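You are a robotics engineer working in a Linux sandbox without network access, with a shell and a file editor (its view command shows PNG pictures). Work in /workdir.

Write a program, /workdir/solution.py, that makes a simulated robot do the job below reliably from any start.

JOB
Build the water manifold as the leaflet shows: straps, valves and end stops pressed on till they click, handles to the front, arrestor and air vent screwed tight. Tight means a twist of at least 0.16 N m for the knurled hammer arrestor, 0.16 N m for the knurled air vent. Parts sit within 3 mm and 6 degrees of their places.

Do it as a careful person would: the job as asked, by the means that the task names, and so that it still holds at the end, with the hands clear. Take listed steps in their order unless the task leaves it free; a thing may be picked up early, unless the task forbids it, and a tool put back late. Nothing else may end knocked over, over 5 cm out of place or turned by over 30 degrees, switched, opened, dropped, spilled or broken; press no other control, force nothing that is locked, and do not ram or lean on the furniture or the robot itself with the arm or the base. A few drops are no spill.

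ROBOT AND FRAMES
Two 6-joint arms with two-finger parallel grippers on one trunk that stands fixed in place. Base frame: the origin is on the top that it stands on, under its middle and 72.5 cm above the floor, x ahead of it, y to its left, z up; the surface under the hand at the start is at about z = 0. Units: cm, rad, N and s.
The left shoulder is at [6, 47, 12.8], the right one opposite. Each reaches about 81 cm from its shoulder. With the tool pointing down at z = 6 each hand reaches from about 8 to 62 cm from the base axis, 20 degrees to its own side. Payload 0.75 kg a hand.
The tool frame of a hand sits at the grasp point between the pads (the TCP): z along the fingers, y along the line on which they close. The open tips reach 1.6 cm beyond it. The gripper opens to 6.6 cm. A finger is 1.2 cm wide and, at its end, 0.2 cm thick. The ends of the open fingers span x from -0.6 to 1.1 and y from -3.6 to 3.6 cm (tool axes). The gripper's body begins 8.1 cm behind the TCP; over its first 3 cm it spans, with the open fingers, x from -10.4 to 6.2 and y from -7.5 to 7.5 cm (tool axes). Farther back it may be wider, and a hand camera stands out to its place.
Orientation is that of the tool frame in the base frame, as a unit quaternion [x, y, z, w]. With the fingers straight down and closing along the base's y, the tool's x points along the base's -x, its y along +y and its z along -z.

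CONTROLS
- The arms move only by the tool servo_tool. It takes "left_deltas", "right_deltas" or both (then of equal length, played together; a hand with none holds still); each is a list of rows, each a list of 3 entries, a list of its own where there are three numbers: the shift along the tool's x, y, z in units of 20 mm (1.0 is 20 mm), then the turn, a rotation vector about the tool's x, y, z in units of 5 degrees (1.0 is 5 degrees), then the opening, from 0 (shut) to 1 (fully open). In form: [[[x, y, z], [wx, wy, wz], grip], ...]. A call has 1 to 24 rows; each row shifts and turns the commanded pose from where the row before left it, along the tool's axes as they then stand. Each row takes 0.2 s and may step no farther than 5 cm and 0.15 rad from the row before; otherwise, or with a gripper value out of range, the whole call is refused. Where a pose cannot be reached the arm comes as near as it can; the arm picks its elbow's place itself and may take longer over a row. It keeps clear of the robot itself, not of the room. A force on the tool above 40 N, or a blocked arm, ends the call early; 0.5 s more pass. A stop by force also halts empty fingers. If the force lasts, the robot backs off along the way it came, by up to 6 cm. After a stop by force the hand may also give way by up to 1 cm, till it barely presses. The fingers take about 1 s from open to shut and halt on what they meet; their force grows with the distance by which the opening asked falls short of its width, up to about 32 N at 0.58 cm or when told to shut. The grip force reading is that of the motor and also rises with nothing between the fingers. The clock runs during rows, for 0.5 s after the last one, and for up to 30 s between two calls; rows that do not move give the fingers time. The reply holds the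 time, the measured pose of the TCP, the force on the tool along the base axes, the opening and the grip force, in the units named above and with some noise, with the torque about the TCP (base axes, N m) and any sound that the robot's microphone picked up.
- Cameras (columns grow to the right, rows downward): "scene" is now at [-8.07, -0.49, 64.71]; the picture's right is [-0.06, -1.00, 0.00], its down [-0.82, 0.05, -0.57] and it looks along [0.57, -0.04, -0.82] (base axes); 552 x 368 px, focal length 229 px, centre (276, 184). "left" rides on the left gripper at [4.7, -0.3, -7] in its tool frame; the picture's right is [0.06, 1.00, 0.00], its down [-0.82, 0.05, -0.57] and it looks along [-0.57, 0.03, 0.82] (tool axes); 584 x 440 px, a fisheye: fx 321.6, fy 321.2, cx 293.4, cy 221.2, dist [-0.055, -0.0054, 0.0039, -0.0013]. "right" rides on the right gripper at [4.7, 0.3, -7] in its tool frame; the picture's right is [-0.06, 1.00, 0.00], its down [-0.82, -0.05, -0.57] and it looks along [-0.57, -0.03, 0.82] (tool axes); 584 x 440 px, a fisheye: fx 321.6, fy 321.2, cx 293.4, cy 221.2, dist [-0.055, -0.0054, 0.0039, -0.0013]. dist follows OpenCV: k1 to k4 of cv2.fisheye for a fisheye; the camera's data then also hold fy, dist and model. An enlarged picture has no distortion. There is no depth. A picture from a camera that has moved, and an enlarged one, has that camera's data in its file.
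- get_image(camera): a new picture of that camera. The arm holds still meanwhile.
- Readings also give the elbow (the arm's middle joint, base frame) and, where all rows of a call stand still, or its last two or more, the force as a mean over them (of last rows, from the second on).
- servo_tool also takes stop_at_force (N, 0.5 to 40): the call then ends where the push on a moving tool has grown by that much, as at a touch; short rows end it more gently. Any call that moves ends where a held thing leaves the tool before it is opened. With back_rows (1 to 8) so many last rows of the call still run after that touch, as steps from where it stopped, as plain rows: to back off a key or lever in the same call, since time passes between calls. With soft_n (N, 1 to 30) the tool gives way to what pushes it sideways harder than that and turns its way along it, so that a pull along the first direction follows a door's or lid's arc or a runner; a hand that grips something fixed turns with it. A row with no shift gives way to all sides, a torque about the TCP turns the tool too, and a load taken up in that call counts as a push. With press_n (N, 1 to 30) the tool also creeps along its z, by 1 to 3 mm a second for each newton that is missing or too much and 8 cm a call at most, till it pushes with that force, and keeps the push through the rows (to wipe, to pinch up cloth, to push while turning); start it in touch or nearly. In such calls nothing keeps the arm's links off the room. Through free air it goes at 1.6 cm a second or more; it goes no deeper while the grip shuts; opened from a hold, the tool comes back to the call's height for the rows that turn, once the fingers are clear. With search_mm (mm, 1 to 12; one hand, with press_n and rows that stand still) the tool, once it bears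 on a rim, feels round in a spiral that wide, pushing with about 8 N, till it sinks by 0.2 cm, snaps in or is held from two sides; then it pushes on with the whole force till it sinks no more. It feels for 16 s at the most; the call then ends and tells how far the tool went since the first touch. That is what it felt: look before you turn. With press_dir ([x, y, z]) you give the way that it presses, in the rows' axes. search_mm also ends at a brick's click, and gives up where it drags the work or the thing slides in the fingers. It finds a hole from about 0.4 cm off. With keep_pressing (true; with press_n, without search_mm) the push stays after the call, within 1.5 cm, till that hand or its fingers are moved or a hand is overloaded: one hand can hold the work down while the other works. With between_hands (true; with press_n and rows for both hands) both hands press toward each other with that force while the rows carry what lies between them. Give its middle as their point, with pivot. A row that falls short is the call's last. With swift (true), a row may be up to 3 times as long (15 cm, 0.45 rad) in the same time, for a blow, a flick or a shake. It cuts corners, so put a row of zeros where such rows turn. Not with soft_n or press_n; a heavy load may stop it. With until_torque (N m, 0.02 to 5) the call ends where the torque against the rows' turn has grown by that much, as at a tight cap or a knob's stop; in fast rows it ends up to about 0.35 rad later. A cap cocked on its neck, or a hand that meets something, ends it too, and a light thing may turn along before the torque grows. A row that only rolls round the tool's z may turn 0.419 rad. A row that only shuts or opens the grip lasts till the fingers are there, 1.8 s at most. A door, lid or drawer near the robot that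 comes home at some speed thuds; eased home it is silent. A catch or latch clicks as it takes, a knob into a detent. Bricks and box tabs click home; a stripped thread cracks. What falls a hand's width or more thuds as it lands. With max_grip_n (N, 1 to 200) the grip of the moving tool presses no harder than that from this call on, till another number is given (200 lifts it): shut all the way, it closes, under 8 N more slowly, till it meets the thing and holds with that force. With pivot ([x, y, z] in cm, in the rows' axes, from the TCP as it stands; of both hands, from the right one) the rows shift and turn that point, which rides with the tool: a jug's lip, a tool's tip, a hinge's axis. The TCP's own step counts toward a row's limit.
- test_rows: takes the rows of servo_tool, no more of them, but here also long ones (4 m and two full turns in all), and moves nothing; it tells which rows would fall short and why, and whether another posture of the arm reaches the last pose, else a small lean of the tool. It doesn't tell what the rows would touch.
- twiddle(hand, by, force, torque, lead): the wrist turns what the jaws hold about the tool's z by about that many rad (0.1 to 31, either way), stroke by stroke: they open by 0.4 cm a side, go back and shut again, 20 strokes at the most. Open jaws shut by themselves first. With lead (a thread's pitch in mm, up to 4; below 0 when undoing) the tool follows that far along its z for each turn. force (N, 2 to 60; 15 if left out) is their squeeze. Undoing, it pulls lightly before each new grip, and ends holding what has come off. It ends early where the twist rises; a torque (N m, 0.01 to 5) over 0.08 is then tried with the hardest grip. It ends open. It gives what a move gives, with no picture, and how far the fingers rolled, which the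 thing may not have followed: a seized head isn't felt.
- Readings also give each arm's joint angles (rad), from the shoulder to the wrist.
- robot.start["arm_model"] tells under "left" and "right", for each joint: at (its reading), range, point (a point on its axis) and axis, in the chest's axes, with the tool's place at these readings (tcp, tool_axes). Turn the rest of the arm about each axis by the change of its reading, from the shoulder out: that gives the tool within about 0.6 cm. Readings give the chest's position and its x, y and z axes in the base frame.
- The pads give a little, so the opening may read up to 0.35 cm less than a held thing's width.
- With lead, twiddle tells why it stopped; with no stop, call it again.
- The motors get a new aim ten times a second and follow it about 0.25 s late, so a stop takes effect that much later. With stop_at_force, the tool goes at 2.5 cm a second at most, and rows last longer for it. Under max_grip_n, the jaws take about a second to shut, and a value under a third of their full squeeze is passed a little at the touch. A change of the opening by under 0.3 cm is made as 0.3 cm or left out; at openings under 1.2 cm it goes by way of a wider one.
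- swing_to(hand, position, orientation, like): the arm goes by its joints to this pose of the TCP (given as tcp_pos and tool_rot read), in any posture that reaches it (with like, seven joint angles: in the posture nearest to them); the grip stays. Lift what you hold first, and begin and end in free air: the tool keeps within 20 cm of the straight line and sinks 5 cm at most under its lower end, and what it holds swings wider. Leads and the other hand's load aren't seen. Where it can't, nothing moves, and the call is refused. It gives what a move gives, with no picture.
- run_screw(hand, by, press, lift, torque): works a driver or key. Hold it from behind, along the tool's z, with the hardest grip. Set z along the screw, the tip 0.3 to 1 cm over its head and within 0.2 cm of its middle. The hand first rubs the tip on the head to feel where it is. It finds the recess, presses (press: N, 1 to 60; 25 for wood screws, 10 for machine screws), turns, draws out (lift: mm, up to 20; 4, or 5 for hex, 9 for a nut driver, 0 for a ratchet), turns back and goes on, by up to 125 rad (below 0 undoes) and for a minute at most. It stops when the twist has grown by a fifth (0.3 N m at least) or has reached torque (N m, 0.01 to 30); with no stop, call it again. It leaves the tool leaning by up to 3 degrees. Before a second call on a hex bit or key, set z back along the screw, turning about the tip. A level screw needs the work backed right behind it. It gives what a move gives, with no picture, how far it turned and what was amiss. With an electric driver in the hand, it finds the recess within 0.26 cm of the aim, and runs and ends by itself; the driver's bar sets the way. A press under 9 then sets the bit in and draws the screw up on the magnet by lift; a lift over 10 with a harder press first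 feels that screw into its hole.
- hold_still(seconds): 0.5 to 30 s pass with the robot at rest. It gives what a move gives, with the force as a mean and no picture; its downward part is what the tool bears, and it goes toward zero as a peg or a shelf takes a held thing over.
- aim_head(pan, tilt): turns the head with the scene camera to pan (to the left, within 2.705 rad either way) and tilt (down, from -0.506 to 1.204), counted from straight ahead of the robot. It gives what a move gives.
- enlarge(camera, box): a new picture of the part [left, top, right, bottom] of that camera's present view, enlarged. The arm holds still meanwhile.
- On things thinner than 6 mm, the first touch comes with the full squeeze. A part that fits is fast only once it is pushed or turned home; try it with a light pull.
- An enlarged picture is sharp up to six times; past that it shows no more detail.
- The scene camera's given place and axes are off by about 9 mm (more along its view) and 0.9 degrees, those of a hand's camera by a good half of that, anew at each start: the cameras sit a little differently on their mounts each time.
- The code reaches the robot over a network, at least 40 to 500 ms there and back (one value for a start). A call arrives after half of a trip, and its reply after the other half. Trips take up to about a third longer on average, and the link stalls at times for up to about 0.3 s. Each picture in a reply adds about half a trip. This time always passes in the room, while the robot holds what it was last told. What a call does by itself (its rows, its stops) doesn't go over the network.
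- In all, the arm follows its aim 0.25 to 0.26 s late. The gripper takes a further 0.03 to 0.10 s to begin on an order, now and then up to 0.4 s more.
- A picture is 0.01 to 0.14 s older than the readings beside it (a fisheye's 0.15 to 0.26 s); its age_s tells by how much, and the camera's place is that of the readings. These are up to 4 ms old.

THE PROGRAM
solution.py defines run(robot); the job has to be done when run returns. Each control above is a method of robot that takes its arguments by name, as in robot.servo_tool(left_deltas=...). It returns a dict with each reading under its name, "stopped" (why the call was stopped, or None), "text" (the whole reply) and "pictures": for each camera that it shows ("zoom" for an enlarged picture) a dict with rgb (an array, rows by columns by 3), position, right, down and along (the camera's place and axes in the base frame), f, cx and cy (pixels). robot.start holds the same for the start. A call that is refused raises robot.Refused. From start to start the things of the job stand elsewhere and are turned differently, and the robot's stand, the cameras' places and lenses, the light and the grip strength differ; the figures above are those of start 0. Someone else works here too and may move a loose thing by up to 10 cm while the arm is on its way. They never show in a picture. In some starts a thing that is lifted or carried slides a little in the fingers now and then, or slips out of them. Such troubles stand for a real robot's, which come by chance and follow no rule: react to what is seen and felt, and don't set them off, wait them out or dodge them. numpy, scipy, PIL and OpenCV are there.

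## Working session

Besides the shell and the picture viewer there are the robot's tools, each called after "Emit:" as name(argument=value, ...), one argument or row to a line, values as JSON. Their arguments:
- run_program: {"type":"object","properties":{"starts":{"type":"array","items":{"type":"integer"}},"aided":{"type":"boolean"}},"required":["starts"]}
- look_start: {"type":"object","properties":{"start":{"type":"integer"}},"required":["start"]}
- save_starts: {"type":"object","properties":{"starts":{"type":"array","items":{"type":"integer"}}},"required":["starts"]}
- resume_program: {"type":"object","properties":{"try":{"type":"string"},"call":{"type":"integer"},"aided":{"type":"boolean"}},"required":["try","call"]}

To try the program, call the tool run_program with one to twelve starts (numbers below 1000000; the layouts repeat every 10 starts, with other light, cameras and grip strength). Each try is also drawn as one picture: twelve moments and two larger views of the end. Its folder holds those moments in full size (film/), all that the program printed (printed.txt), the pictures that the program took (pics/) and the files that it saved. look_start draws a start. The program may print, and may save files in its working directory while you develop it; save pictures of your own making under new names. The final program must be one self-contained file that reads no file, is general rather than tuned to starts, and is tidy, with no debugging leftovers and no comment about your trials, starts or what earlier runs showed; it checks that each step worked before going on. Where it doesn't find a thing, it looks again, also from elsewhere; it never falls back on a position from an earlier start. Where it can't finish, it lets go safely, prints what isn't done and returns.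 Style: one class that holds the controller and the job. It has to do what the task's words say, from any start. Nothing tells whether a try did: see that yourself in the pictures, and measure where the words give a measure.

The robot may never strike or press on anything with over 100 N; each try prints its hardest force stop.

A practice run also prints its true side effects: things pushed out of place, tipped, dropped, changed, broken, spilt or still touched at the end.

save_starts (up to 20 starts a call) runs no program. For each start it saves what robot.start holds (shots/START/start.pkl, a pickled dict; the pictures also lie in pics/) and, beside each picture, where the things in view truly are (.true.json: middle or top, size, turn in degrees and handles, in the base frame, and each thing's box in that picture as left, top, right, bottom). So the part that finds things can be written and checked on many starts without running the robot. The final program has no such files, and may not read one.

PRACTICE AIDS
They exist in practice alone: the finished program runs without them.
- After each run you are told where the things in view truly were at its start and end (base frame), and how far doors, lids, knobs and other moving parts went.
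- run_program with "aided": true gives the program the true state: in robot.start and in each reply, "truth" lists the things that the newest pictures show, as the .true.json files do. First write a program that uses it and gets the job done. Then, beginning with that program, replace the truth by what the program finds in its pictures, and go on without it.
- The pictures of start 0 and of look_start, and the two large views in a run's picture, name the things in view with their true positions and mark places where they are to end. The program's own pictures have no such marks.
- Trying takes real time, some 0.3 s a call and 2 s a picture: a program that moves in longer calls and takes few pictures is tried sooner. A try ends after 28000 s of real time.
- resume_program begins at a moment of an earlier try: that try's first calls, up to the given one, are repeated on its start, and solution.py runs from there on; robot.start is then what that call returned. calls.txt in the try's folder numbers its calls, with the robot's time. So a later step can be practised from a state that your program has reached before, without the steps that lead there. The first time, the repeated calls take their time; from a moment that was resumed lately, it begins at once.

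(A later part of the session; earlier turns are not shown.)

```bash
cd /workdir && cat src/30_fit.py src/35_search.py
```

```text
# ---------------------------------------------------------------- matching models to pictures

# Per material, from TABLE to PAPER: the middle and half range of its hue, its saturations and its brightnesses.
LOOKS = np.array([(0, 180, 0, 0.19, 70, 999), (38, 8, 0.21, 0.56, 30, 205), (0, 180, 0, 0.2, 35, 999),
                  (216, 14, 0.3, 9, 12, 999), (4, 8, 0.3, 9, 15, 999), (43, 9, 0.53, 9, 22, 999),
                  (21, 10, 0.5, 9, 18, 999), (0, 180, 0, 0.2, 0, 65), (0, 180, 0, 0.24, 95, 999),
                  (0, 180, 0, 9, 0, 48), (0, 180, 0, 9, 0, 999)], np.float32)
TABLE_COLOUR = np.array([113, 124, 112], np.float32)


def tones(rgb):
    """Hue, saturation and brightness; highlights get back some of the saturation that they lose."""
    rgb = np.ascontiguousarray(rgb, np.float32)
    bright = rgb.max(-1)
    saturation = (bright - rgb.min(-1)) / (bright + 15)
    saturation += np.maximum(saturation - 0.11, 0) * np.maximum(bright - 170, 0) / 22
    return np.stack([cv2.cvtColor(rgb, cv2.COLOR_RGB2HSV)[..., 0], saturation, bright], -1)


def likeness(tone, material):
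    """How well colours suit materials, from 0 to 1. Glare suits any metal."""
    hue, span, dullest, purest, darkest, brightest = np.moveaxis(LOOKS[material], -1, 0)
    h, s, v = np.moveaxis(tone, -1, 0)
    away = (np.maximum(np.abs((h - hue + 180) % 360 - 180) - span, 0) / 4) ** 2
    away += ((s - np.clip(s, dullest, purest)) / 0.06) ** 2 + ((v - np.clip(v, darkest, brightest)) / (4 + v / 9)) ** 2
    return np.maximum(1 / (1 + away), np.isin(material, (BRASS, COPPER)) * np.clip((v - 170) / 30, 0, 0.8))


def make_view(picture, at):
    return Record(pose=at, f=picture['f'], centre=np.array([picture['cx'], picture['cy']]) - 0.5,
                  rgb=cv2.GaussianBlur(picture['rgb'].astype(np.float32), (0, 0), 0.7))


def balanced(view, camera):
    """Evens out a camera's colour cast, learnt from its first view, and each view's exposure, going by the table."""
    pixels = pixel_grid(view.rgb, 6)
    rgb, spot = view.rgb[::6, ::6], on_level(view, pixels, 0)
    rgb = rgb[(np.abs(spot[..., :2] - (26, 0)) < (28, 44)).all(-1) & (rgb[..., 1] > 55)]
    tints = rgb / rgb[:, 1:2]
    if camera.tint is None:
        camera.tint = TABLE_COLOUR / TABLE_COLOUR[1]
        for span in (0.2, 0.1, 0.06, 0.04):
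            near = np.abs(tints - camera.tint).max(1) < span
            camera.tint = np.median(tints[near], 0) if near.any() else camera.tint
    near = np.abs(tints - camera.tint).max(1) < 0.035
    if near.sum() > 0.06 * pixels[..., 0].size:
        camera.gain = (TABLE_COLOUR[1] / np.median(rgb[near, 1])) ** 0.7
    view.rgb *= TABLE_COLOUR / TABLE_COLOUR[1] / camera.tint * camera.gain
    view.tone = tones(view.rgb)
    return view


def visible_edges(view, world, wanted, spacing=6, clear=3.5):
    """The model edges of the wanted bodies that should show in the view, with the material on either side."""
    origin = view.pose[:3, 3]
    centre = apply(inv(view.pose), world.middle)
    near = np.linalg.norm(centre[:, :2], axis=1) - world.radius * 2.5 < centre[:, 2] * 1000 / view.f
    point, tangent, piece = outline(world, origin, spacing / view.f, np.isin(world.owner[:-1], wanted) & near)
    pixel = project(view, point)
    keep = in_frame(view, pixel, 6) & ((point - origin) @ view.pose[:3, 2] > 2)
    point, tangent, piece, pixel = point[keep], tangent[keep], piece[keep], pixel[keep]
    distance = np.linalg.norm(point - origin, axis=1)
    keep = cast(world, origin, unit(point - origin))[1] > distance - 0.03
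    point, tangent, piece, pixel, distance = point[keep], tangent[keep], piece[keep], pixel[keep], distance[keep]
    along = unit(project(view, point + tangent * 0.01) - pixel)
    across = along[:, ::-1] * (1, -1)
    probes = pixel[:, None] + across[:, None] * np.array([-clear, -0.4, 0.4, clear])[:, None]
    met, far, normal = cast(world, origin, rays_through(view, probes.reshape(-1, 2)))
    met, far, normal = met.reshape(-1, 4), far.reshape(-1, 4), normal.reshape(-1, 4, 3)
    material = world.material[met]
    step = np.abs(far[:, 1] - far[:, 2]) > 0.5
    crease = (normal[:, 1] * normal[:, 2]).sum(1) < 0.5
    differ = material[:, 1] != material[:, 2]
    keep = (differ | step | crease) & (met[:, 1:3] == piece[:, None]).any(1)
    keep &= (material[:, 0] == material[:, 1]) & (material[:, 3] == material[:, 2])
    keep &= (material >= 0).all(1)
    keep &= differ | ((normal[:, :2].prod(1).sum(1) > 0.8) & (normal[:, 2:].prod(1).sum(1) > 0.8))
    return Record(point=point[keep], across=across[keep], sides=material[keep, 1:3], piece=piece[keep],
                  owner=world.owner[piece[keep]], weight=np.where(differ, 1.0, 0.35)[keep])


def edge_candidates(view, edges, reach, count=4):
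    """The likeliest places of each model edge in the picture, as offsets across it, and their merits."""
    pad = 4
    steps = np.arange(-reach - pad, reach + pad + 1)
    line = project(view, edges.point)[:, None] + edges.across[:, None] * steps[:, None]
    along = (edges.across[:, ::-1] * (1, -1))[:, None]
    rgb = sum(sample(view.rgb, line + along * k) for k in (-1.5, 0, 1.5)) / 3
    tone = tones(rgb)
    slope = np.linalg.norm(rgb[:, 2:] - rgb[:, :-2], axis=2)
    before, at, after = (slope[:, pad - 1 + k:slope.shape[1] - pad + 1 + k] for k in (-1, 0, 1))
    first, second = tone[:, 1:-2 * pad + 1], tone[:, 2 * pad - 1:-1]
    contrast = at / (rgb[:, pad:-pad].mean(2) + 30)
    merit = contrast ** 2 / (contrast ** 2 + 0.08 ** 2) * (at > before) * (at >= after)
    merit *= np.sqrt(likeness(first, edges.sides[:, :1]) * likeness(second, edges.sides[:, 1:]))
    merit *= in_frame(view, line[:, pad:-pad], 3) * (0.5 + 0.5 * np.minimum(contrast / 0.4, 1))
    place = steps[pad:-pad] + np.clip(0.5 * (after - before) / np.maximum(2 * at - before - after, 1e-3), -0.5, 0.5)
    best = np.argsort(-merit, axis=1)[:, :count]
    return np.take_along_axis(place, best, 1), np.take_along_axis(merit, best, 1)


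def edge_gradient(view, edges):
    """How many pixels each edge point moves across its edge per cm of shift."""
    local = apply(inv(view.pose), edges.point)
    flat = local[:, :2] / local[:, 2:]
    return np.c_[edges.across, -(edges.across * flat).sum(1)] * view.f / local[:, 2:] @ view.pose[:3, :3].T


def best_shift(view, edges, reach):
    """The shift in pixels that puts the most model edges between the right colours."""
    keep = np.flatnonzero(edges.sides[:, 0] != edges.sides[:, 1])
    keep = keep[::len(keep) // 400 + 1]
    if len(keep) < 8:
        return np.zeros(2)
    pixel, across, sides = project(view, edges.point[keep]), edges.across[keep], edges.sides[keep]
    steps = np.arange(-reach, reach + 1, 3)
    shifts = np.stack(np.meshgrid(steps, steps), -1).reshape(-1, 2)
    score = np.zeros(len(shifts))
    for material in np.unique(sides):
        like = likeness(view.tone, material)
        for side, sign in ((0, 1), (1, -1)):
            mine = sides[:, side] == material
            if mine.any():
                at, out = pixel[mine, None] + shifts, across[mine, None] * 3.5 * sign
                score += (sample(like, at - out) - sample(like, at + out)).sum(0)
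    return shifts[np.argmax(score * (1 - 0.15 * (shifts ** 2).sum(1) / reach ** 2))]


def soft_match(place, merit, predicted, blur):
    """Weighs each edge's candidates by merit and nearness: the pull on the edge and its weight."""
    gap = place - predicted[:, None]
    share = merit * np.exp(-0.5 * (gap / blur) ** 2)
    total = share.sum(1)
    return (share * gap).sum(1) / (total + 1e-12), total / (total + 0.15)


# ---------------------------------------------------------------- searching a picture for parts

STRAY = 0.3  # how well a pixel is explained by something unknown
SURE = 0.66  # the least that counts as a find


def mosaic(whole, tiles, f=720):
    """One sharp picture out of a camera's whole picture and enlarged parts of it."""
    scale = f / whole['f']
    size = tuple(int(n * scale) for n in whole['rgb'].shape[1::-1])
    centre = np.array([whole['cx'], whole['cy']]) * scale

    def spread_out(picture, layer):
        zoom = f / picture['f']
        shift = centre - 0.5 - zoom * (np.array([picture['cx'], picture['cy']]) - 0.5)
        return cv2.warpAffine(layer.astype(np.float32), np.c_[np.eye(2) * zoom, shift], size, flags=cv2.INTER_CUBIC)

    rough = spread_out(whole, whole['rgb'])
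    sharp = rough.copy()
    for tile in tiles:
        rgb = spread_out(tile, tile['rgb'])
        inside = cv2.erode(spread_out(tile, np.ones(tile['rgb'].shape[:2])), np.ones((5, 5))) > 0.5
        sharp[inside] = rgb[inside] * rough[inside].mean() / rgb[inside].mean()
    return dict(whole, rgb=np.clip(sharp, 0, 255), f=f, cx=centre[0], cy=centre[1])


def table_top(view):
    """The least and greatest x at which a view shows the table's colour."""
    rgb = cv2.blur(view.rgb, (6, 6))[::6, ::6]
    alike = np.abs(rgb / (rgb[..., 1:2] + 0.1) - TABLE_COLOUR / TABLE_COLOUR[1]).max(2) < 0.065
    rows, cols = np.nonzero(cv2.morphologyEx((alike & (rgb[..., 1] > 55)).astype(np.uint8), cv2.MORPH_OPEN, np.ones((5, 5))))
    return np.percentile(on_level(view, np.c_[cols, rows] * 6, 0)[:, 0], (0.1, 99.9))


def make_canvas(view, items, grain=0.22):
    """A coarse copy of a view that records how well the things placed so far explain each pixel."""
    origin = view.pose[:3, 3]
    scale = min(1.0, 1.2 * origin[2] / grain / view.f)
    rgb = cv2.resize(view.rgb, None, fx=scale, fy=scale, interpolation=cv2.INTER_AREA)
    canvas = Record(pose=view.pose, f=view.f * scale, centre=(view.centre + 0.5) * scale - 0.5, grain=grain,
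                    view=view, items=[])
    tone = tones(rgb)
    canvas.like = np.stack([likeness(tone, material) for material in range(PAPER + 1)], -1)
    around = cv2.medianBlur(np.minimum(tone[..., 2], 255).astype(np.uint8), 41)
    tint = cv2.GaussianBlur(rgb / (rgb[..., 1:2] + 1) * TABLE_COLOUR[1] / TABLE_COLOUR, (0, 0), 1)
    shade = np.clip((1.025 - tint[..., [0, 2]].mean(2)) / 0.03, 0, 1) * (tone[..., 1] < 0.2) * (tone[..., 2] > 28)
    canvas.like[..., TABLE] = np.maximum(canvas.like[..., TABLE], shade) * np.clip(7 - 4.5 * tone[..., 2] / (around + 1.0), 0, 1)
    canvas.like[..., PAPER] = np.maximum(canvas.like[..., TABLE], STRAY) + printed(rgb, grain) - 0.5
    canvas.rays = rays_through(canvas, pixel_grid(rgb))
    canvas.depth, canvas.material = np.full(rgb.shape[:2], 500.0), np.full(rgb.shape[:2], TABLE)
    canvas.explained = np.maximum(canvas.like[..., TABLE], STRAY)
    for shape, at in items:
        paint(canvas, shape, at)
    return canvas


def printed(rgb, grain):
    """How much each place looks like fine dark print on a light sheet."""
    grey = rgb.mean(2)
    sheet = cv2.morphologyEx(grey, cv2.MORPH_CLOSE, np.ones((5, 5)))
    ink = np.clip((sheet - grey) / (sheet + 20) - 0.05, 0, 0.15)
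    return np.clip(cv2.GaussianBlur(ink, (0, 0), 0.9 / grain) * 30, 0, 1)


def stamp(canvas, shape, at, most=None):
    """The pixels that a solid covers (about `most` of them): rows, columns, materials, depths, and their area."""
    corners = project(canvas, apply(at, shape.bounds))
    low = np.maximum(corners.min(0), 0).astype(int)
    high = np.minimum(corners.max(0) + 2, canvas.depth.shape[::-1]).astype(int)
    step = 1 if most is None else 1 + int(math.sqrt(np.maximum(high - low, 0).prod() / most))
    cols, rows = (a.ravel() for a in np.meshgrid(*(np.arange(a, b, step) for a, b in zip(low, high))))
    world = compose([(shape, at)])
    met, far, _ = cast(world, canvas.pose[:3, 3], canvas.rays[rows, cols])
    hit = met >= 0
    return rows[hit], cols[hit], world.material[met[hit]], far[hit], step * step


def paint(canvas, shape, at):
    canvas.items.append((shape, at))
    rows, cols, material, far, _ = stamp(canvas, shape, at)
    front = far < canvas.depth[rows, cols]
    rows, cols, material = rows[front], cols[front], material[front]
    canvas.depth[rows, cols], canvas.material[rows, cols] = far[front], material
    canvas.explained[rows, cols] = np.where(np.isin(material, (OPAQUE, PAPER)), 1,
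                                            np.maximum(canvas.like[rows, cols, material], STRAY))


def gains(canvas, rows, cols, material, far):
    """How much better pixels would be explained by these materials, and whether they would show."""
    shows = (rows >= 0) & (rows < canvas.depth.shape[0]) & (cols >= 0) & (cols < canvas.depth.shape[1])
    rows, cols = rows * shows, cols * shows
    shows &= far < canvas.depth[rows, cols]
    return (canvas.like[rows, cols, material] - canvas.explained[rows, cols]) * shows, shows


def gain_of(canvases, shape, at):
    """How many square cm more of some views are explained by putting a solid there."""
    total = 0
    for canvas in canvases:
        rows, cols, material, far, area = stamp(canvas, shape, at, 4000 / len(canvases))
        total += (gains(canvas, rows, cols, material, far)[0] * (far / canvas.f) ** 2).sum() * area
    return total / len(canvases)


def sighting(canvas, shape, at):
    """How well a solid's colours suit a view, and where its edges may lie there, in cm; None if it hardly shows."""
    rows, cols, material, far, _ = stamp(canvas, shape, at, 4000)
    shows = gains(canvas, rows, cols, material, far)[1]
    telling = shows & ~np.isin(material, (STEEL, WHITE))
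    if not telling.any() or shows.mean() < 0.25:
        return None
    edges = visible_edges(canvas.view, compose([(shape, at)] + canvas.items), [0], 4)
    if len(edges.point) < 10:
        return None
    pixel = far.mean() / canvas.view.f
    gradient = edge_gradient(canvas.view, edges) * pixel
    place, merit = edge_candidates(canvas.view, edges, round(0.6 / pixel))
    return Record(colours=canvas.like[rows, cols, material][telling].mean(), place=place * pixel, merit=merit,
                  rates=np.c_[gradient, np.cross(edges.point - at[:3, 3], gradient)], weight=edges.weight,
                  finest=max(1.5 * pixel, 0.008 * np.ptp(shape.bounds, axis=0).max()))


def appraise(canvases, shape, at, free=False):
    """Moves a solid, on its level or freely, till its outline fits. Returns that pose and how sure it is, 0 to 1."""
    sights = list(filter(None, (sighting(canvas, shape, at) for canvas in canvases)))
    if len(sights) <= free:
        return at, 0.0
    change, prior = np.zeros(6), np.diag([0.2, 0.2, 0.2 * free, 0.02 * free, 0.02 * free, 0.02])
    for share in np.linspace(0, 1, 6):
        terms, sure = [], []
        for sight in sights:
            blur, moved = 0.3 * (sight.finest / 0.3) ** share, sight.rates @ change
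            pull, weight = soft_match(sight.place, sight.merit, moved, blur)
            terms.append((sight.rates, weight * sight.weight / blur ** 2, pull + moved))
            sure.append(min(sight.colours / 0.75, 1) * min(np.average(weight, weights=sight.weight) / 0.75, 1))
        change = posterior(prior, *map(np.concatenate, zip(*terms)))[0]
    return nudged(at, change), np.mean(sure) * (0.93 + 0.07 * at[2, 2] if len(sights) < 2 else 1 - 0.03 * free)


def overlaps(shape, at, items):
    """Whether a good part of a solid would lie inside others."""
    core = apply(at, 0.7 * shape.skin + 0.3 * shape.bounds.mean(0))
    return any(within(apply(inv(there), core), other.bounds[0], other.bounds[7]).mean() > 0.12 for other, there in items)


def climb(canvases, shape, at, step, free=False):
    """Shifts and turns a solid, on its level or freely, for as long as that gains anything."""
    middle, best = pose(shape.bounds.mean(0)), gain_of(canvases, shape, at)
    while step > 0.09:
        before, corners = best, (shape.bounds - middle[:3, 3]) @ at[:3, :3].T
        twists = [np.r_[axis, 0, 0, 0] for axis in (X, Y, Z)[:2 + free]]
        twists += [np.r_[0, 0, 0, axis] / np.linalg.norm(np.cross(corners, axis), axis=1).max()
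                   for axis in (at[:3, :3].T if free else [Z])]
        for twist in twists:
            for tried in (nudged(at @ middle, twist * way) @ inv(middle) for way in (step, -step)):
                tried = lifted(tried, max(-0.1 - lowest(shape, tried), 0) * free)
                gain = gain_of(canvases, shape, tried)
                if gain > best:
                    at, best = tried, gain
                    break
        if best < before + 0.01:
            step /= 2
    return at


def seeds(canvas, kind, count, allowed):
    """Pixels in the middle of unexplained patches of a kind's colours."""
    size = np.ptp(kind.solid.bounds, axis=0)
    blur = (np.clip(np.median(size) / 3, 0.6, 4) if size.max() > 12 else 0.6) / canvas.grain
    spare = np.maximum(canvas.like[..., kind.colours].max(2) - canvas.explained, 0)
    spare, found = cv2.GaussianBlur(spare, (0, 0), blur) * allowed, []
    while len(found) < count and spare.max() > 0.12:
        found.append(np.array(np.unravel_index(spare.argmax(), spare.shape)[::-1]))
        cv2.circle(spare, found[-1].tolist(), int(max(size.max() / 4, 2.2) / canvas.grain), 0, -1)
    return found


def proposals(canvas, kind, seed, level):
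    """The likeliest poses in which a kind of part could rest on a level near a pixel."""
    size = np.ptp(kind.solid.bounds, axis=0).max()
    steps = np.unique(np.round(np.linspace(-1, 1, 17) * max(size * 0.5, 2) / canvas.grain).astype(int))
    shifts = np.stack(np.meshgrid(steps, steps), -1).reshape(-1, 2)
    best = []
    for rest, span in kind.rests:
        scored = []
        for yaw in np.arange(0, span + 1e-3, np.clip(3 / size, 0.12, 0.5)):
            at = turned(Z, yaw) @ rest
            middle = apply(at, kind.solid.bounds.mean(0))
            at = pose(on_level(canvas, seed, level + middle[2]) - middle) @ at
            rows, cols, material, far, area = stamp(canvas, kind.solid, at, 700)
            gain = gains(canvas, rows + shifts[:, 1:], cols + shifts[:, :1], material, far)[0].sum(1) * area
            ends = on_level(canvas, [seed, seed + shifts[gain.argmax()]], level + middle[2])
            scored.append((gain.max(), pose(ends[1] - ends[0]) @ at, span))
        best.append(max(scored, key=lambda item: item[0]))
    out = []
    for gain, at, span in best:
        if gain > 0.75 * max(item[0] for item in best):
            out.append(climb([canvas], kind.solid, at, np.clip(size / 25, 0.2, 0.8)))
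            if span > 1.5 * math.pi:
                others = spun(kind.solid, out[-1], 16 if size < 8 and at[2, 2] > 0.5 else 2)[1:]
                other = max(others, key=lambda other: gain_of([canvas], kind.solid, other))
                out.append(climb([canvas], kind.solid, other, 0.2))
    return out


def candidates(canvases, kind, count, possible):
    """Poses, each with how sure it is, in which parts of a kind may stand on the table.
    Views from several sides also tell those in which they lie on other things."""
    starts = []
    for canvas in canvases[:2]:
        allowed = possible(on_level(canvas, pixel_grid(canvas.depth), 2))
        starts += [(level, at) for seed in seeds(canvas, kind, count, allowed)
                   for level in ((0, 2, 4) if canvases[1:] else [0])
                   for at in proposals(canvas, kind, seed, level) if possible(at[:3, 3])]
    if not canvases[1:]:
        return [appraise(canvases, kind.solid, at) for _, at in starts]
    starts.sort(key=lambda start: -gain_of(canvases, kind.solid, start[1]))
    found = []
    for free in (False, True):
        for at in [at for level, at in starts if free or level == 0][:7 if free else 2]:
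            at = climb(canvases, kind.solid, at, 0.8, free)
            at = max((at @ twin for twin in kind.twins), key=lambda other: gain_of(canvases, kind.solid, other))
            found.append(appraise(canvases, kind.solid, climb(canvases, kind.solid, at, 0.2, free), free))
    return found


def search(canvases, names, possible, standing):
    """Finds parts of the named kinds, one for each mention, and paints them in. Returns names and poses.
    possible(points) tells how likely something rests at such places; standing are the solids known to be there."""
    missing, found, before = list(names), [], -1
    while len(found) > before:
        before, tried, least = len(found), [], None
        for name in sorted(set(missing)):
            rivals = sum(KINDS[other].colours[0] == KINDS[name].colours[0] for other in missing)
            count = rivals + (1 if canvases[1:] else 3)
            tried += [(name, *candidate) for candidate in candidates(canvases, KINDS[name], count, possible)]
        while True:
            taken = standing + [(KINDS[name].solid, at) for name, at in found]
            rated = [(gain_of(canvases, KINDS[name].solid, at) * sure ** 2, sure, name, at) for name, at, sure in tried
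                     if name in missing and sure > SURE and not overlaps(KINDS[name].solid, at, taken)]
            rated = [item for item in rated if item[0] > 0.6]
            least = least or max((item[1] for item in rated), default=1) - 0.14
            rated = [item for item in rated if item[1] > least]
            if not rated:
                break
            name, at = max(rated, key=lambda item: item[0])[2:]
            found.append((name, at))
            for canvas in canvases:
                paint(canvas, KINDS[name].solid, at)
            missing.remove(name)
    return found
```

```bash
cd /workdir && cat src/40_arm.py src/50_belief.py src/55_plan.py
```

```text
# ---------------------------------------------------------------- arm kinematics

JOINTS = [0, 1, 3, 4, 5, 6]


def make_chain(model, chest):
    """Link lengths, and the signs that turn readings into angles about z, y, y, z, y, z of the upright arm."""
    at, points = np.array(model['at'])[JOINTS], np.array(model['point'])[JOINTS] + chest
    axes = unit(np.array(model['axis'])[JOINTS])
    rot, upright, links = np.eye(3), [], []
    for j, end in enumerate([*points[1:], np.array(model['tcp']) + chest]):
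        upright.append(rot.T @ axes[j])
        rot = exp_rot(axes[j] * at[j]) @ rot
        links.append(rot.T @ (end - points[j]))
    sign = np.sign((np.array(upright) * [Z, Y, Y, Z, Y, Z]).sum(1))
    return Record(sign=sign, shoulder=points[1], upper=links[1] * (1, 0, 1), fore=links[2][2] + links[3][2],
                  hand=links[4][2] + links[5][2], zero=np.zeros(6),
                  limits=np.sort(np.array(model['range'])[JOINTS] * sign[:, None], axis=1))


def spins(axis, angles):
    i, j = (0, 1) if axis == 'z' else (2, 0)
    out = np.zeros(np.shape(angles) + (3, 3))
    out[..., 3 - i - j, 3 - i - j] = 1
    out[..., i, i] = out[..., j, j] = np.cos(angles)
    out[..., j, i] = np.sin(angles)
    out[..., i, j] = -out[..., j, i]
    return out


def forward(chain, q):
    """For joint angles (or an array of them): the tool's pose, the joints' places and their axes."""
    frames = list(itertools.accumulate((spins(a, q[..., j]) for j, a in enumerate('zyyzyz')), np.matmul))
    elbow = chain.shoulder + frames[1] @ chain.upper
    wrist = elbow + frames[2][..., 2] * chain.fore
    tool = np.zeros(q.shape[:-1] + (4, 4))
    tool[..., :3, :3], tool[..., :3, 3], tool[..., 3, 3] = frames[5], wrist + frames[5][..., 2] * chain.hand, 1
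    shoulder = np.broadcast_to(chain.shoulder, elbow.shape)
    return (tool, np.stack([shoulder, shoulder, elbow, wrist, wrist, wrist], -2),
            np.stack([f[..., 2 if a == 'z' else 1] for f, a in zip(frames, 'zyyzyz')], -2))


def jacobian(chain, q, point=None):
    """The twist of a point that rides on the tool (the TCP if none is given) per radian of each joint."""
    tool, places, axes = forward(chain, q)
    return np.c_[np.cross(axes, (tool[:3, 3] if point is None else point) - places), axes].T


def inverse(chain, tool, near=None):
    """Joint angles for a tool pose, elbow up, with the wrist as in `near`; None if it is out of reach."""
    reach = tool[:3, 3] - tool[:3, 2] * chain.hand - chain.shoulder
    upper, span = np.linalg.norm(chain.upper), np.linalg.norm(reach)
    bend = (span ** 2 - upper ** 2 - chain.fore ** 2) / (2 * upper * chain.fore)
    if abs(bend) > 1:
        return None
    bend, crank = math.acos(bend), math.atan2(chain.upper[0], chain.upper[2])
    lean = math.acos(reach[2] / span) - math.atan2(chain.fore * math.sin(bend), upper + chain.fore * math.cos(bend))
    waist = heading(reach)
    rest = (spins('z', waist) @ spins('y', lean + bend)).T @ tool[:3, :3]
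    q = np.array([waist, lean - crank, bend + crank, math.atan2(rest[1, 2], rest[0, 2]),
                  math.acos(np.clip(rest[2, 2], -1, 1)), math.atan2(rest[2, 1], -rest[2, 0])])
    if near is None:
        return q
    other = np.r_[q[:3], q[3] + math.pi, -q[4], q[5] + math.pi]
    return min((near + wrap(option - near) for option in (q, other)), key=lambda o: np.abs(o - near).sum())


# ---------------------------------------------------------------- the robot's own shape

def finger_solid(side):
    """The wedge at the end is exact and can be matched; the frame behind it is only enclosed."""
    return solid(block(BLACK, (-1.53, 1.7), (side * 0.39, side * 2.0), (-2.5, 1.6), ((-0.11, 0.89), (0, side * 0.16))),
                 block(OPAQUE, (-2.4, 3.5), (side * 0.2, side * 2.7), (-5.5, -2.45),
                       ((-1.6, 1.85), (side * 0.3, side * 2.1))),
                 block(OPAQUE, (-2.7, 3.5), (side * 0.2, side * 2.7), (-8.1, -5.5)))


FINGERS = {side: finger_solid(side) for side in (1, -1)}
PALM = solid(block(OPAQUE, (-2.7, 2.7), (-7.5, 7.5), (-11.6, -8.1)), block(OPAQUE, (-4.2, 4.2), (-4.2, 4.2), (-24, -10)),
             block(OPAQUE, (-11.2, -3), (-2.6, 2.6), (-15.2, -9.8)))
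LENS = solid(block(OPAQUE, (2.7, 6.3), (-1.4, 1.4), (-9, -6.7)))
UPPER_ARM = solid(block(OPAQUE, (-4, 4), (-5, 5), (-4, 33)), block(OPAQUE, (-4, 10), (-5, 5), (25, 34)))
FOREARM = solid(block(OPAQUE, (-4.2, 4.2), (-4.2, 4.2), (-4, 33)))
PEDESTAL = solid(lathe(OPAQUE, [(0, 12), (2.5, 12), (6, 7), (17, 7)]), block(OPAQUE, (-26, 0), (-8, 8), (0, 4)))
MAST = solid(lathe(OPAQUE, [(0, 6), (2, 6), (7, 3.5)]),
             block(OPAQUE, (-4, 3), (-2.8, 2.8), (0, 50), ((-19, -12.5), (-3.8, 3.8))))


def hand_shape(tool, width):
    """The solids of a hand, with their poses."""
    return [*[(shape, tool @ pose(Y * side * width / 2)) for side, shape in FINGERS.items()], (PALM, tool), (LENS, tool)]


def arm_shape(chain, q, width):
    tool, places, _ = forward(chain, q)
    return [*hand_shape(tool, width), (UPPER_ARM, pose(places[1], spins('z', q[0]) @ spins('y', q[1]))),
            (FOREARM, pose(places[2], spins('z', q[0]) @ spins('y', q[1] + q[2])))]


# ---------------------------------------------------------------- what is believed about the scene
# Parts, cameras and hands form a tree of bodies. One covariance matrix covers the errors of all
# their poses and of the arms' readings, and every picture updates them together.

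ARM_OFFSET, ARM_SLACK, ARM_FLEX, ARM_STAND = slice(0, 6), slice(6, 12), slice(12, 18), slice(18, 21)
SLACK = np.array([2, 2.5, 3, 4, 4, 4]) * 1e-3
ARM_DOUBT = np.r_[0.028, 0.028, 0.028, 0.07, 0.04, 0.04, SLACK, 1e-4, 0.015, 0.015, 0.015, 0.015, 1e-4, [0.15] * 3]


def add_body(belief, doubt, **fields):
    size = len(belief.cov)
    belief.cov = np.pad(belief.cov, (0, len(doubt)))
    belief.cov[size:, size:] = np.diag(np.square(doubt))
    belief.bodies.append(Record(**{'parent': None, 'chain': None, **fields}, slot=slice(size, size + len(doubt))))
    return belief.bodies[-1]


def located(body):
    if body.chain:
        return forward(body.chain, true_angles(body, body.q))[0]
    return body.local if body.parent is None else located(body.parent) @ body.local


def middle_of(body):
    return apply(located(body), body.solid.bounds.mean(0))


def rides_on(body, other):
    return body is other or body.parent is not None and rides_on(body.parent, other)


def leverage(chain, q):
    """How much the hand's weight loads each joint, about 1 at a middle reach."""
    return jacobian(chain, q, apply(forward(chain, q)[0], -10 * Z))[2] / -30


def true_angles(arm, q):
    return q + arm.error[ARM_OFFSET] + arm.error[ARM_SLACK] + arm.error[ARM_FLEX] * leverage(arm.chain, q)


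def angles_as_read(arm, q):
    guess = 2 * q - true_angles(arm, q)
    return guess + q - true_angles(arm, guess)


def sensitivity(belief, body):
    """How a body moves, as a twist about the origin, with each entry of the state."""
    out = np.zeros((6, len(belief.cov))) if body.parent is None else sensitivity(belief, body.parent)
    if body.chain:
        rates = jacobian(body.chain, true_angles(body, body.q), np.zeros(3))
        out[:, body.slot] = np.c_[rates, rates, rates * leverage(body.chain, body.q), np.eye(6, 3)]
    elif body.slot.stop > body.slot.start:
        out[:, body.slot] = adjoint(located(body))
    return out


def correct(belief, change):
    for body in belief.bodies:
        mine = change[body.slot]
        if body.chain:
            body.error = body.error + mine
            body.chain = Record(**{**vars(body.chain), 'shoulder': body.chain.shoulder + mine[ARM_STAND],
                                   'zero': body.error[ARM_OFFSET]})
        elif mine.any():
            body.local = body.local @ pose(mine[:3], exp_rot(mine[3:]))


def loosen(belief, body, doubt, frame=None):
    """Adds doubt about a body's pose: three shifts and three turns in a frame, or else about its middle."""
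    at = located(body)
    rates = adjoint(inv(at) @ (pose(middle_of(body)) if frame is None else frame))
    belief.cov[body.slot, body.slot] += rates @ np.diag(np.square(doubt)) @ rates.T


def attach(belief, body, parent, at, doubt, frame=None):
    """Starts afresh with a body at a pose, riding on a parent (None: on the table)."""
    body.parent, body.local = parent, at if parent is None else inv(located(parent)) @ at
    belief.cov[body.slot], belief.cov[:, body.slot] = 0, 0
    loosen(belief, body, doubt, frame)


def memo(belief):
    """A copy of all that matching a picture may change."""
    return belief.cov.copy(), [(body, dict(vars(body))) for body in belief.bodies]


def recall(belief, saved):
    belief.cov = saved[0].copy()
    for body, fields in saved[1]:
        vars(body).update(fields)


def arm_moved(belief, arm, q):
    """Takes in new joint readings; what was learnt about the joints' slack fades with the way gone."""
    keep = math.exp(-np.linalg.norm(q - arm.q) / 0.8)
    slack = np.arange(arm.slot.start, arm.slot.stop)[ARM_SLACK]
    arm.q = q
    arm.error[ARM_SLACK] *= keep
    belief.cov[slack] *= keep
    belief.cov[:, slack] *= keep
    belief.cov[slack, slack] += (1 - keep ** 2) * SLACK ** 2


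def edge_model(belief, view, camera, shown, others, wanted):
    """The edges of the wanted bodies in a view, and how many pixels they move with each entry of the state."""
    view.pose = located(camera)
    world = compose([(body.solid, located(body)) for body in shown] + others)
    edges = visible_edges(view, world, [k for k, body in enumerate(shown) if body in wanted])
    gradient = edge_gradient(view, edges)
    twists = np.c_[gradient, np.cross(edges.point, gradient)]
    edges.rates = np.zeros((len(twists), len(belief.cov)))
    of_camera = sensitivity(belief, camera)
    for k in np.unique(edges.owner):
        edges.rates[edges.owner == k] = twists[edges.owner == k] @ (sensitivity(belief, shown[k]) - of_camera)
    return edges


def posterior(cov, rates, weight, target):
    """The change of state, and the gain matrix, that best brings rates @ change to the target."""
    used = np.flatnonzero(np.abs(rates).max(0, initial=0) > 1e-6)
    rates = rates[:, used]
    information = (rates.T * weight) @ rates
    gain = cov[:, used] @ np.linalg.inv(np.eye(len(used)) + information @ cov[np.ix_(used, used)])
    return gain @ (rates.T @ (weight * target)), cov - gain @ information @ cov[used]


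def matched_share(across, weight, matched):
    """How well some edge points matched: midway between their share overall and in the worst direction."""
    angles = np.arange(12) * math.pi / 12
    weights = (across @ [np.cos(angles), np.sin(angles)]) ** 4 * weight[:, None]
    overall = (weight @ matched) / max(weight.sum(), 1)
    return (overall + ((matched @ weights + 3 * overall) / (weights.sum(0) + 3)).min()) / 2


def register(belief, view, camera, shown, others, wanted, rough=(), guess=0):
    """Matches the wanted bodies to a view, starting from a guessed change of state, and corrects the belief.
    The groups of bodies in `rough` are first sought by their colours alone.
    Returns, for each shown body, how many edge points show and how well they matched."""
    total, hints = np.zeros(len(belief.cov)) + guess, []
    correct(belief, total)
    for group in rough:
        edges = edge_model(belief, view, camera, shown, others, group)
        if len(edges.point) > 10:
            doubt = np.sqrt(((edges.rates @ belief.cov) * edges.rates).sum(1))
            shift = best_shift(view, edges, int(np.clip(3.5 * np.percentile(doubt, 80), 9, 120)))
            hints.append((edges.rates, np.full(len(doubt), 0.3 / len(doubt)),
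                          edges.across @ shift + edges.rates @ (total - guess)))
            change = guess + posterior(belief.cov, *map(np.concatenate, zip(*hints)))[0]
            correct(belief, change - total)
            total = change
    reach = None
    while reach is None or reach > 4:
        edges = edge_model(belief, view, camera, shown, others, wanted)
        if not len(edges.point):
            correct(belief, -total)
            return np.zeros((2, len(shown)))
        doubt = np.sqrt(np.maximum(((edges.rates @ belief.cov) * edges.rates).sum(1), 0))
        reach = int(np.clip(3 * np.percentile(doubt, 97), 7, 30) if reach is None else max(reach * 0.5, 4))
        place, merit = edge_candidates(view, edges, reach)
        change = total
        for blur in np.geomspace(reach / 2, max(reach / 5, 1), 5):
            blur = np.clip(1.5 * doubt, 1, blur)[:, None]
            pull, weight = soft_match(place, merit, edges.rates @ (change - total), blur)
            change, cov = posterior(belief.cov, edges.rates, weight * edges.weight / (1.5 + blur[:, 0]) ** 2,
                                    pull + edges.rates @ change)
        matched = soft_match(place, merit, edges.rates @ (change - total), 1.5)[1]
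        correct(belief, change - total)
        total = change
    belief.cov = (cov + cov.T) / 2
    return np.array([(edges.weight[own].sum(), matched_share(edges.across[own], edges.weight[own], matched[own]))
                     for own in edges.owner == np.arange(len(shown))[:, None]]).T


# ---------------------------------------------------------------- reach and room

DOWN = pose(rot=np.diag([-1.0, 1, -1]))
OPEN = 6.6
WAIST = 1.325  # when its first joint reads more than this, an arm meets the stand
GUARD = [(x, side * y, z) for side in (1, -1)  # points of the hand that the robot keeps away from its pedestal
         for x, y, z in ((0, 3.3, 0.3), (1.8, 5.4, -5.5), (-1.8, 5.6, -5.5), (-9.6, 1.2, -12), (4.2, 1, -10))]


def parking(chain):
    return pose((34, math.copysign(50, chain.shoulder[1]), 28)) @ DOWN


def within(points, low, high):
    """For each box, given by two corners, which of the points lie in it."""
    inside = True
    for k in range(3):
        inside = inside & (points[:, k] > low[..., k, None]) & (points[:, k] < high[..., k, None])
    return inside


def clearance(items, points, floor=0):
    """The least room that solids made of blocks leave to some points and to the table."""
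    world = compose(items)
    margin = np.where(world.material[:-1] == OPAQUE, 0.3, 0)
    room = world.blocks[..., 2].min(1) - margin - floor
    low, high = world.blocks.min(1) - 2, world.blocks.max(1) + 2
    points = points[within(points, low.min(0), high.max(0))]
    piece, point = np.nonzero(within(points, low, high))
    gaps = (np.einsum('kfc,kc->kf', world.normal[piece], points[point]) - world.level[piece]).max(1)
    return min(room.min(), (gaps - margin[piece]).min(initial=2))


def room_around(shape, at, taken):
    """How far a solid is, seen from above, from the points in a tree."""
    return taken.query(apply(at, shape.skin[::5])[:, :2])[0].min()


def room_at(chain, q, width, points, load=None):
    """The clearance of the hand and forearm in a posture, and of the box around a part that it carries."""
    *hand, _, forearm = arm_shape(chain, q, width)
    if load:
        box = Record(blocks=load.solid.bounds[None], cones=np.zeros((0, 9)), materials=np.array([BLACK]))
        hand.append((box, hand[-1][1] @ load.local))
    return clearance([*hand, forearm], points)


def ease(chain, q):
    """How far a posture keeps from the joints' limits, a straight elbow or wrist and the robot's body (rad)."""
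    if q is None:
        return -1.0
    both = np.array([q, q - chain.zero])
    least = min((both - chain.limits[:, 0]).min(), (chain.limits[:, 1] - both).min(), q[2] - 0.4, q[4] - 0.2,
                3 * (WAIST - abs(both[1, 0])))
    if least > 0 and q[2] > 1.9:
        x, y, z = (apply(forward(chain, both[1])[0], GUARD) - chain.shoulder * (1, 1, 0)).T
        least = min(least, (np.hypot(x, y) - np.interp(z, (6, 13, 17), (13.8, 11.5, 6))).min() / 10)
    return least


def raised(chain, q, height):
    """A posture with the hand so much higher, and as much nearer to the shoulder as that takes."""
    tool = forward(chain, q)[0]
    inward = unit((chain.shoulder - tool[:3, 3]) * (1, 1, 0))
    for way in np.arange(0, 2 * height, 0.5):
        found = inverse(chain, pose(Z * height + inward * way) @ tool)
        if ease(chain, found) >= min(ease(chain, q), 0.05):
            return found
    return q


def paced(chain, postures, stride):
    """Postures along a way, one for each row: `stride` cm apart, and closer at both ends."""
    postures = np.array(postures)
    fine = np.concatenate([np.linspace(a, b, 12, endpoint=False) for a, b in zip(postures, postures[1:])] + [postures[-1:]])
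    tools = forward(chain, fine)[0]
    gone = np.r_[0, np.cumsum([max(np.linalg.norm(twist[:3]) / stride, np.linalg.norm(twist[3:]) / 0.11, 1e-6)
                               for twist in map(offset, tools[1:], tools)])]
    count = int(gone[-1]) + 3
    speeds = np.minimum(np.minimum(np.arange(1, count + 1) / 2, np.arange(count, 0, -1) / 3), 1)
    marks = np.cumsum(speeds) / speeds.sum() * gone[-1]
    return np.array([np.interp(marks, gone, joint) for joint in fine.T]).T


def awkwardness(chain, tool, width, points, lift, margin=0.15):
    """How hard it is for a hand to work at a pose, to lift it and to draw back from it; inf if it cannot."""
    postures = []
    for at in (tool, lifted(tool, lift), tool @ pose(-Z * 5)):
        postures.append(inverse(chain, at))
        if ease(chain, postures[-1]) < margin / 5:
            return np.inf
    room = room_at(chain, postures[0], width, points)
    if room >= margin:
        room = min(room + 0.3, *(room_at(chain, q, width, points) for q in postures[1:]))
    if room < margin:
        return np.inf
    cramped = 4 * max(0.3 - min(ease(chain, q) for q in postures), 0) + 2 * max(0.9 - room, 0)
    return cramped + 0.1 * abs(postures[0][3]) + 0.05 * abs(postures[0][5])


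def grasp_pose(point, yaw, tilt, depth, roll=0.0):
    """The tool's pose in a part's frame: a point of the part lies between the pads, `depth` beyond the TCP."""
    return pose(point) @ turned(Z, yaw) @ turned(Y, -tilt) @ DOWN @ turned(Z, roll) @ pose((-0.3 * depth, 0, -depth))


# ---------------------------------------------------------------- the leaflet's plan

def handling(holds, entry, forces, **others):
    """How a kind of part is held and fitted.

    holds: where it can be gripped; spare ones serve only to carry it. These, the depths and the tilts of the grasp
    come with the best first.
    turns: in how many headings it looks the same. entry: how high over its place it meets its seat.
    forces: how hard it is pressed, time after time."""
    usual = dict(turns=24, depths=(0.3, 1), tilts=(20, 10, 0, 30, -10, 35, -20, 25, 15, -15, -25, 40), spare=[],
                 clicks=False, screwed=False, both_ends=False, slim=True)
    return Record(**{**usual, **others}, holds=holds, entry=entry, forces=forces)


def hold(point, width, count=24, roll=0.0):
    """A point to grip, the width there, the number of directions around it, and the hand's roll away from level."""
    return point, width, count, roll


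def round_holds(width, *heights):
    return [hold((0, 0, height), width) for height in heights]


ANY_TILT = (20, 10, 30, 0, 40, -10, 50, -20, -30, 55, -45, 60, -50, 70)
SHUNT_TILT = (90, -90, 75, -75, 105, -105, 60, -60, 120, -120, 130, -130)
FIRM = (22, 26, 29, 31, 31)
HANDLING = {
    'bar': handling([hold((0, 0, 2.1), 2.56, 2), hold((0, 0, 3.9), 1.54)], 1.2, [5], turns=1, slim=False,
                    tilts=(0, 10, 20, -10, 30, -20, 40),
                    spare=[hold((x, 0, 1.25), 2.5, roll=math.pi / 2) for x in (2.7, -2.7)]),
    'strap': handling([hold((0, 0, 1.5), 2.38, 2)], 1.3, FIRM, turns=2, slim=False, tilts=(10, 0, 20, -10, 30, -20),
                      spare=[hold((x, 0, 1.5), 2.38, 2) for x in (3, -3, 5.5, -5.5)], clicks=True),
    'vent': handling(round_holds(3.56, 4.6, 5.3), 1.3, [6], tilts=(0, 15, -15, 30), depths=(0,), screwed=True),
    'arrestor': handling(round_holds(2.66, 7.5, 6), 1.3, [6], tilts=(0, 15, -15, 30), depths=(0,), screwed=True),
    'valve': handling(round_holds(2.68, 4.5, 5.4, 5.85), 2.2, FIRM, turns=1, clicks=True,
                      spare=[*round_holds(2.68, 0.8, 0.35), hold((0, -2.55, 3.1), 3.1, roll=math.pi / 2),
                             hold((0, 0, 3.1), 6.2, roll=math.pi / 2)]),
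    'stop': handling(round_holds(2.66, 1.8, 2.4), 2.2, FIRM, clicks=True,
                     spare=[*round_holds(2.66, 1.2, 0.7), hold((0, 0, 1.5), 2.97, roll=math.pi / 2)]),
    'pipe': handling(round_holds(1.54, 5.5, 7, 8), 2.2, [12, 12], tilts=ANY_TILT[:10], depths=(0.3, 1, 1.3),
                     both_ends=True)}


def handling_of(thing):
    return HANDLING[thing.name.split()[-1]]


def is_upright(part):
    return located(part)[2, 2] > 0.5


def is_lying(part):
    return abs(located(part)[2, 2]) < 0.5


def make_seat(name, base, at):
    """A place for a part: on the part in another seat, or else on the table."""
    return Record(name=name, base=base, at=at, part=None, fast=False, done=False, tries=0, turnings=0)


def place_of(seat):
    return seat.at if seat.base is None else located(seat.base.part) @ seat.at


def leaflet_seats():
    """All seats, in the order of the leaflet's steps."""
    def port(name, bar, number, height=2.55):
        return make_seat(name, bar, pose(((number - 3) * PORT_PITCH, 0, height)))

    board = make_seat('board', None, pose())
    blue = make_seat('blue bar', board, pose((0, BAR_ROW, 2.9)))
    red = make_seat('red bar', board, pose((0, -BAR_ROW, 2.9)))
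    straps = [make_seat('strap', board, pose((x, 0, 5.5)) @ turned(Z, math.pi / 2)) for x in (POST_X, -POST_X)]
    blue_valves = [port('blue valve', blue, number) for number in (4, 3, 2, 1)]
    red_valves = [port('red valve', red, number) for number in (1, 2)]
    return [board, blue, red, *straps, port('vent', red, 5, 2.7), port('arrestor', blue, 5, 2.7),
            *blue_valves, *red_valves, port('end stop', red, 3), port('end stop', red, 4),
            *[make_seat('blue pipe', valve, pose(Z * 4)) for valve in blue_valves],
            *[make_seat('red pipe', valve, pose(Z * 4)) for valve in red_valves[::-1]]]
```

```bash
cd /workdir && cat src/60_control.py
```

```text
# ---------------------------------------------------------------- the controller and the job

ON_TABLE = np.array([1, 1, 0.02, 0.004, 0.004, 0.15])
LEANING = np.array([0.3, 0.3, 0.3, 0.05, 0.05, 0.05])
WIDE = (100, 0, 484, 330)  # the part of a hand camera's picture that is enlarged
TIGHT = 0.3  # N m, well over what is asked
TWIST_STEP = 0.28  # rad a row in screwing
STIFFNESS = np.array([90, 240, 270, 70, 70, 70]) * 100  # N cm a radian by which each joint lags


class Setback(Exception):
    """A step did not go as planned and has to be taken anew."""


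class ManifoldBuilder:
    def __init__(self, robot):
        self.robot = robot
        self.belief = Record(cov=np.zeros((0, 0)), bodies=[])
        self.parts, self.seats, self.refuted, self.mishaps = [], leaflet_seats(), [], []
        self.clicked, self.stale, self.edges = False, False, None
        self.arms = [self.new_arm(side, robot.start) for side in ('left', 'right')]
        self.fixtures = [(MAST, pose())] + [(PEDESTAL, pose(arm.chain.shoulder * (1, 1, 0))) for arm in self.arms]
        self.head = add_body(self.belief, np.zeros(6), local=pose())
        self.scene = add_body(self.belief, [0.5, 0.5, 0.9] + [0.012] * 3, name='scene', parent=self.head, local=pose(),
                              tint=None, gain=1)
        self.take_in(robot.start)

    def new_arm(self, side, start):
        chain = make_chain(start['arm_model'][side], np.array(start['chest position']))
        q = np.array(start[f'{side}_joint angles'])[JOINTS] * chain.sign
        arm = add_body(self.belief, ARM_DOUBT, side=side, nominal=chain, chain=chain, q=q,
                       error=np.zeros(len(ARM_DOUBT)), play=np.zeros((2, 6)), grip=OPEN, command=None, parked=False,
                       load=None, span=0, origin=None)
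        mount = inv(forward(chain, q)[0]) @ camera_pose(start['pictures'][side])
        arm.camera = add_body(self.belief, [0.35] * 3 + [0.006] * 3, name=side, parent=arm, local=mount,
                              tint=None, gain=1)
        arm.fingers = [add_body(self.belief, [], name='finger', parent=arm, local=pose(), solid=shape)
                       for shape in FINGERS.values()]
        return arm

    # ------------------------------------------------------------ moving

    def call(self, control, **arguments):
        try:
            reply = getattr(self.robot, control)(**arguments)
        except self.robot.Refused as refusal:
            raise Setback(f'{control} was refused: {refusal}') from refusal
        if 't' in reply:
            self.take_in(reply)
        self.listen(str(reply.get('heard')))
        return reply

    def listen(self, heard):
        """A part snaps when it gets home and pops when it comes loose again; that one is next to the working hand."""
        if 'pop' in heard and (fast := [seat for seat in self.seats if seat.fast and handling_of(seat).clicks]):
            hands = np.array([located(arm)[:3, 3] for arm in self.arms])
            seat = min(fast, key=lambda seat: np.linalg.norm(hands - middle_of(seat.part), axis=1).min())
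            seat.fast = seat.done = self.clicked = False
        self.clicked |= any(sound in heard.split('pop')[-1] for sound in ('snap', 'click'))

    def take_in(self, reading):
        for arm in self.arms:
            q = np.array(reading[f'{arm.side}_joint angles'])[JOINTS] * arm.nominal.sign
            rates = jacobian(arm.nominal, q)[:3]
            finer = reading[f'{arm.side}_tcp_pos'] - forward(arm.nominal, q)[0][:3, 3]
            arm_moved(self.belief, arm, q + rates.T @ np.linalg.solve(rates @ rates.T + 100 * np.eye(3), finer))
            arm.width = reading[f'{arm.side}_width']
            arm.twist = -forward(arm.nominal, q)[0][:3, 2] @ reading[f'{arm.side}_ft_torque']
            for finger, side in zip(arm.fingers, FINGERS):
                finger.local = pose(Y * side * arm.width / 2)

    def lead(self, arm, q, direction):
        """How far the command must lead each joint, against weight and friction, to move it in a direction."""
        load = leverage(arm.chain, q) * (0, 1, 1, 0, 0, 0)
        friction = np.maximum(0.005 + np.abs(load) * (0, 0.006, 0.003, 0, 0, 0) + arm.play[1], 0.002)
        return arm.play[0] - 0.011 * load + direction * friction

    def anchor(self, arm):
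        """Commands the hand to stay where it is, which ends a push and makes the commanded pose known again."""
        here, home = arm.q + self.lead(arm, arm.q, 0), inverse(arm.nominal, parking(arm.nominal))
        for share in (0, 0.004, 0.015, 0.04, 0.1):
            aim = here + share * (home - here)
            arm.command = forward(arm.nominal, aim)[0]
            with contextlib.suppress(Setback):
                self.call('swing_to', hand=arm.side, position=arm.command[:3, 3].tolist(),
                          orientation=Rotation.from_matrix(arm.command[:3, :3]).as_quat().tolist(),
                          like=np.insert(aim * arm.chain.sign, 2, 0).tolist())
                return
        raise Setback(f'the {arm.side} arm is stuck')

    def send(self, arm, commands, **options):
        """Plays commanded poses as rows. Returns whether they were stopped."""
        rows = []
        for command in commands:
            step = offset(inv(arm.command) @ command, pose())
            most = 0.4 if np.abs(step[:5]).max() < 1e-9 else 0.145
            count = int(max(np.linalg.norm(step[:3]) / 4.5, np.linalg.norm(step[3:]) / most)) + 1
            for k in range(count):
                shift = exp_rot(-step[3:] * k / count) @ step[:3] / count
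                rows.append([(shift / 2).round(7).tolist(), (step[3:] / count / (5 * DEG)).round(7).tolist(),
                             arm.grip / OPEN])
            arm.command = command
        arm.parked = False
        for first in range(0, len(rows), 24):
            reply = self.call('servo_tool', **{f'{arm.side}_deltas': rows[first:first + 24]}, **options)
            if reply['stopped'] or 'out of reach' in reply['text']:
                self.anchor(arm)
                return True
        return False

    def steering(self, arm, postures):
        """The commands that take the arm through true postures, allowing for the play of its joints.
        Also returns the readings to be expected at the end, and which way each joint goes last."""
        if any(q is None for q in postures):
            raise Setback('out of reach')
        at, commands = arm.q, []
        for q in postures:
            q = angles_as_read(arm, q)
            direction = np.sign(q - at) * (np.abs(q - at) > 0.0007)
            at = np.where(direction, q, at)
            commands.append(forward(arm.nominal, at + self.lead(arm, at, direction))[0])
        return commands, at, direction

    def follow(self, arm, postures):
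        """Takes the arm through true postures in free air, and learns the play of its joints from how it ends."""
        commands, expected, direction = self.steering(arm, postures)
        if self.send(arm, commands + commands[-1:]):
            raise Setback('the arm was stopped on its way')
        missed = np.clip(expected - arm.q, -0.02, 0.02) * np.abs(direction)
        arm.play += [0.65 * missed, 0.3 * missed * direction]

    def settle(self, arm, tool, within, points=(0, 0, 0)):
        """Corrects the arm until points that ride on the tool are where that pose would put them, above all sideways."""
        for attempt in range(9):
            error = (apply(located(arm), points) - apply(tool, points)) * (1, 1, 0.4)
            if np.linalg.norm(error, axis=-1).max() < (within * (1 + attempt / 8) if attempt < 7 else 0.35):
                return
            self.follow(arm, [inverse(arm.chain, tool)])
        raise Setback('the hand does not get to its place')

    def glide(self, arm, tool):
        """Moves the hand along a straight line, as far as it reaches."""
        start = located(arm)
        way = offset(tool, start)
        postures = [inverse(arm.chain, nudged(start, way * k)) for k in np.linspace(0, 1, 5)]
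        postures = list(itertools.takewhile(lambda q: q is not None, postures))
        if len(postures) < 3:
            raise Setback('out of reach')
        self.follow(arm, paced(arm.chain, postures, 1.5))

    def obstacles(self, *without):
        things = [(part.solid, located(part)) for part in self.parts if part not in without]
        return np.asfortranarray(np.concatenate([apply(at, shape.skin) for shape, at in things + self.fixtures]))

    def travel(self, arm, tool):
        """Takes the hand to a pose, as high over the things on the table as need be. The other one makes way."""
        for other in self.arms:
            if other is not arm and not other.parked and other.command is not None:
                self.park(other)
        self.swing(arm, tool)

    def swing(self, arm, tool):
        start, goal = true_angles(arm, arm.q), inverse(arm.chain, tool)
        if goal is None:
            raise Setback('out of reach')
        points, best = self.obstacles(arm.load), (-np.inf, None)
        width = arm.width if arm.load else max(arm.width, arm.grip)
        ends = [room_at(arm.chain, q, width, points, arm.load) for q in (start, goal)]
        heights = forward(arm.chain, np.array([start, goal]))[0][:, 2, 3]
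        for rise in (0, 2.5, 5, 7.5, 10, 13, 17, 22, 28):
            tops = [raised(arm.chain, q, heights.min() + rise - height) for q, height in zip((start, goal), heights)]
            way = paced(arm.chain, [start, *tops, goal], 1.5)
            steps = np.arange(len(way))
            needed = np.minimum(1.9, np.minimum(ends[0] + 0.25 * steps, ends[1] + 0.25 * steps[::-1]) - 0.3)
            spare = min(room_at(arm.chain, q, width, points, arm.load) - need for q, need in zip(way, needed))
            best = max(best, (spare, way), key=lambda item: item[0])
            if spare >= 0:
                break
        self.follow(arm, paced(arm.chain, [start, *best[1]], 3.5))

    def park(self, arm):
        if not arm.parked:
            self.swing(arm, parking(arm.chain))
            arm.parked = True

    def set_grip(self, arm, width):
        arm.grip = min(width, OPEN)
        self.send(arm, [arm.command] * (3 if width else 4))

    def downward(self, arm):
        """Straight down, in the axes of a tool."""
        return located(arm)[:3, :3].T @ -Z

    def press(self, arm, force, commands, **options):
        """Plays commands while the hand creeps down till it bears on something. Returns whether they were stopped.
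        The commanded pose is then unknown until the arm is anchored."""
        return self.send(arm, commands, press_n=force, press_dir=self.downward(arm).tolist(), **options)

    def push(self, arm, force):
        """Commands each joint so far ahead that together their springs push straight down, and not sideways."""
        bend = -force * jacobian(arm.chain, true_angles(arm, arm.q))[2] / STIFFNESS
        goal = arm.q + bend + self.lead(arm, arm.q, np.clip(bend / 0.01, -1, 1))
        ramp = np.linspace(inverse(arm.nominal, arm.command, arm.q), goal, 6)[[1, 2, 3, 4, 5, 5, 5]]
        self.send(arm, forward(arm.nominal, ramp)[0])
```

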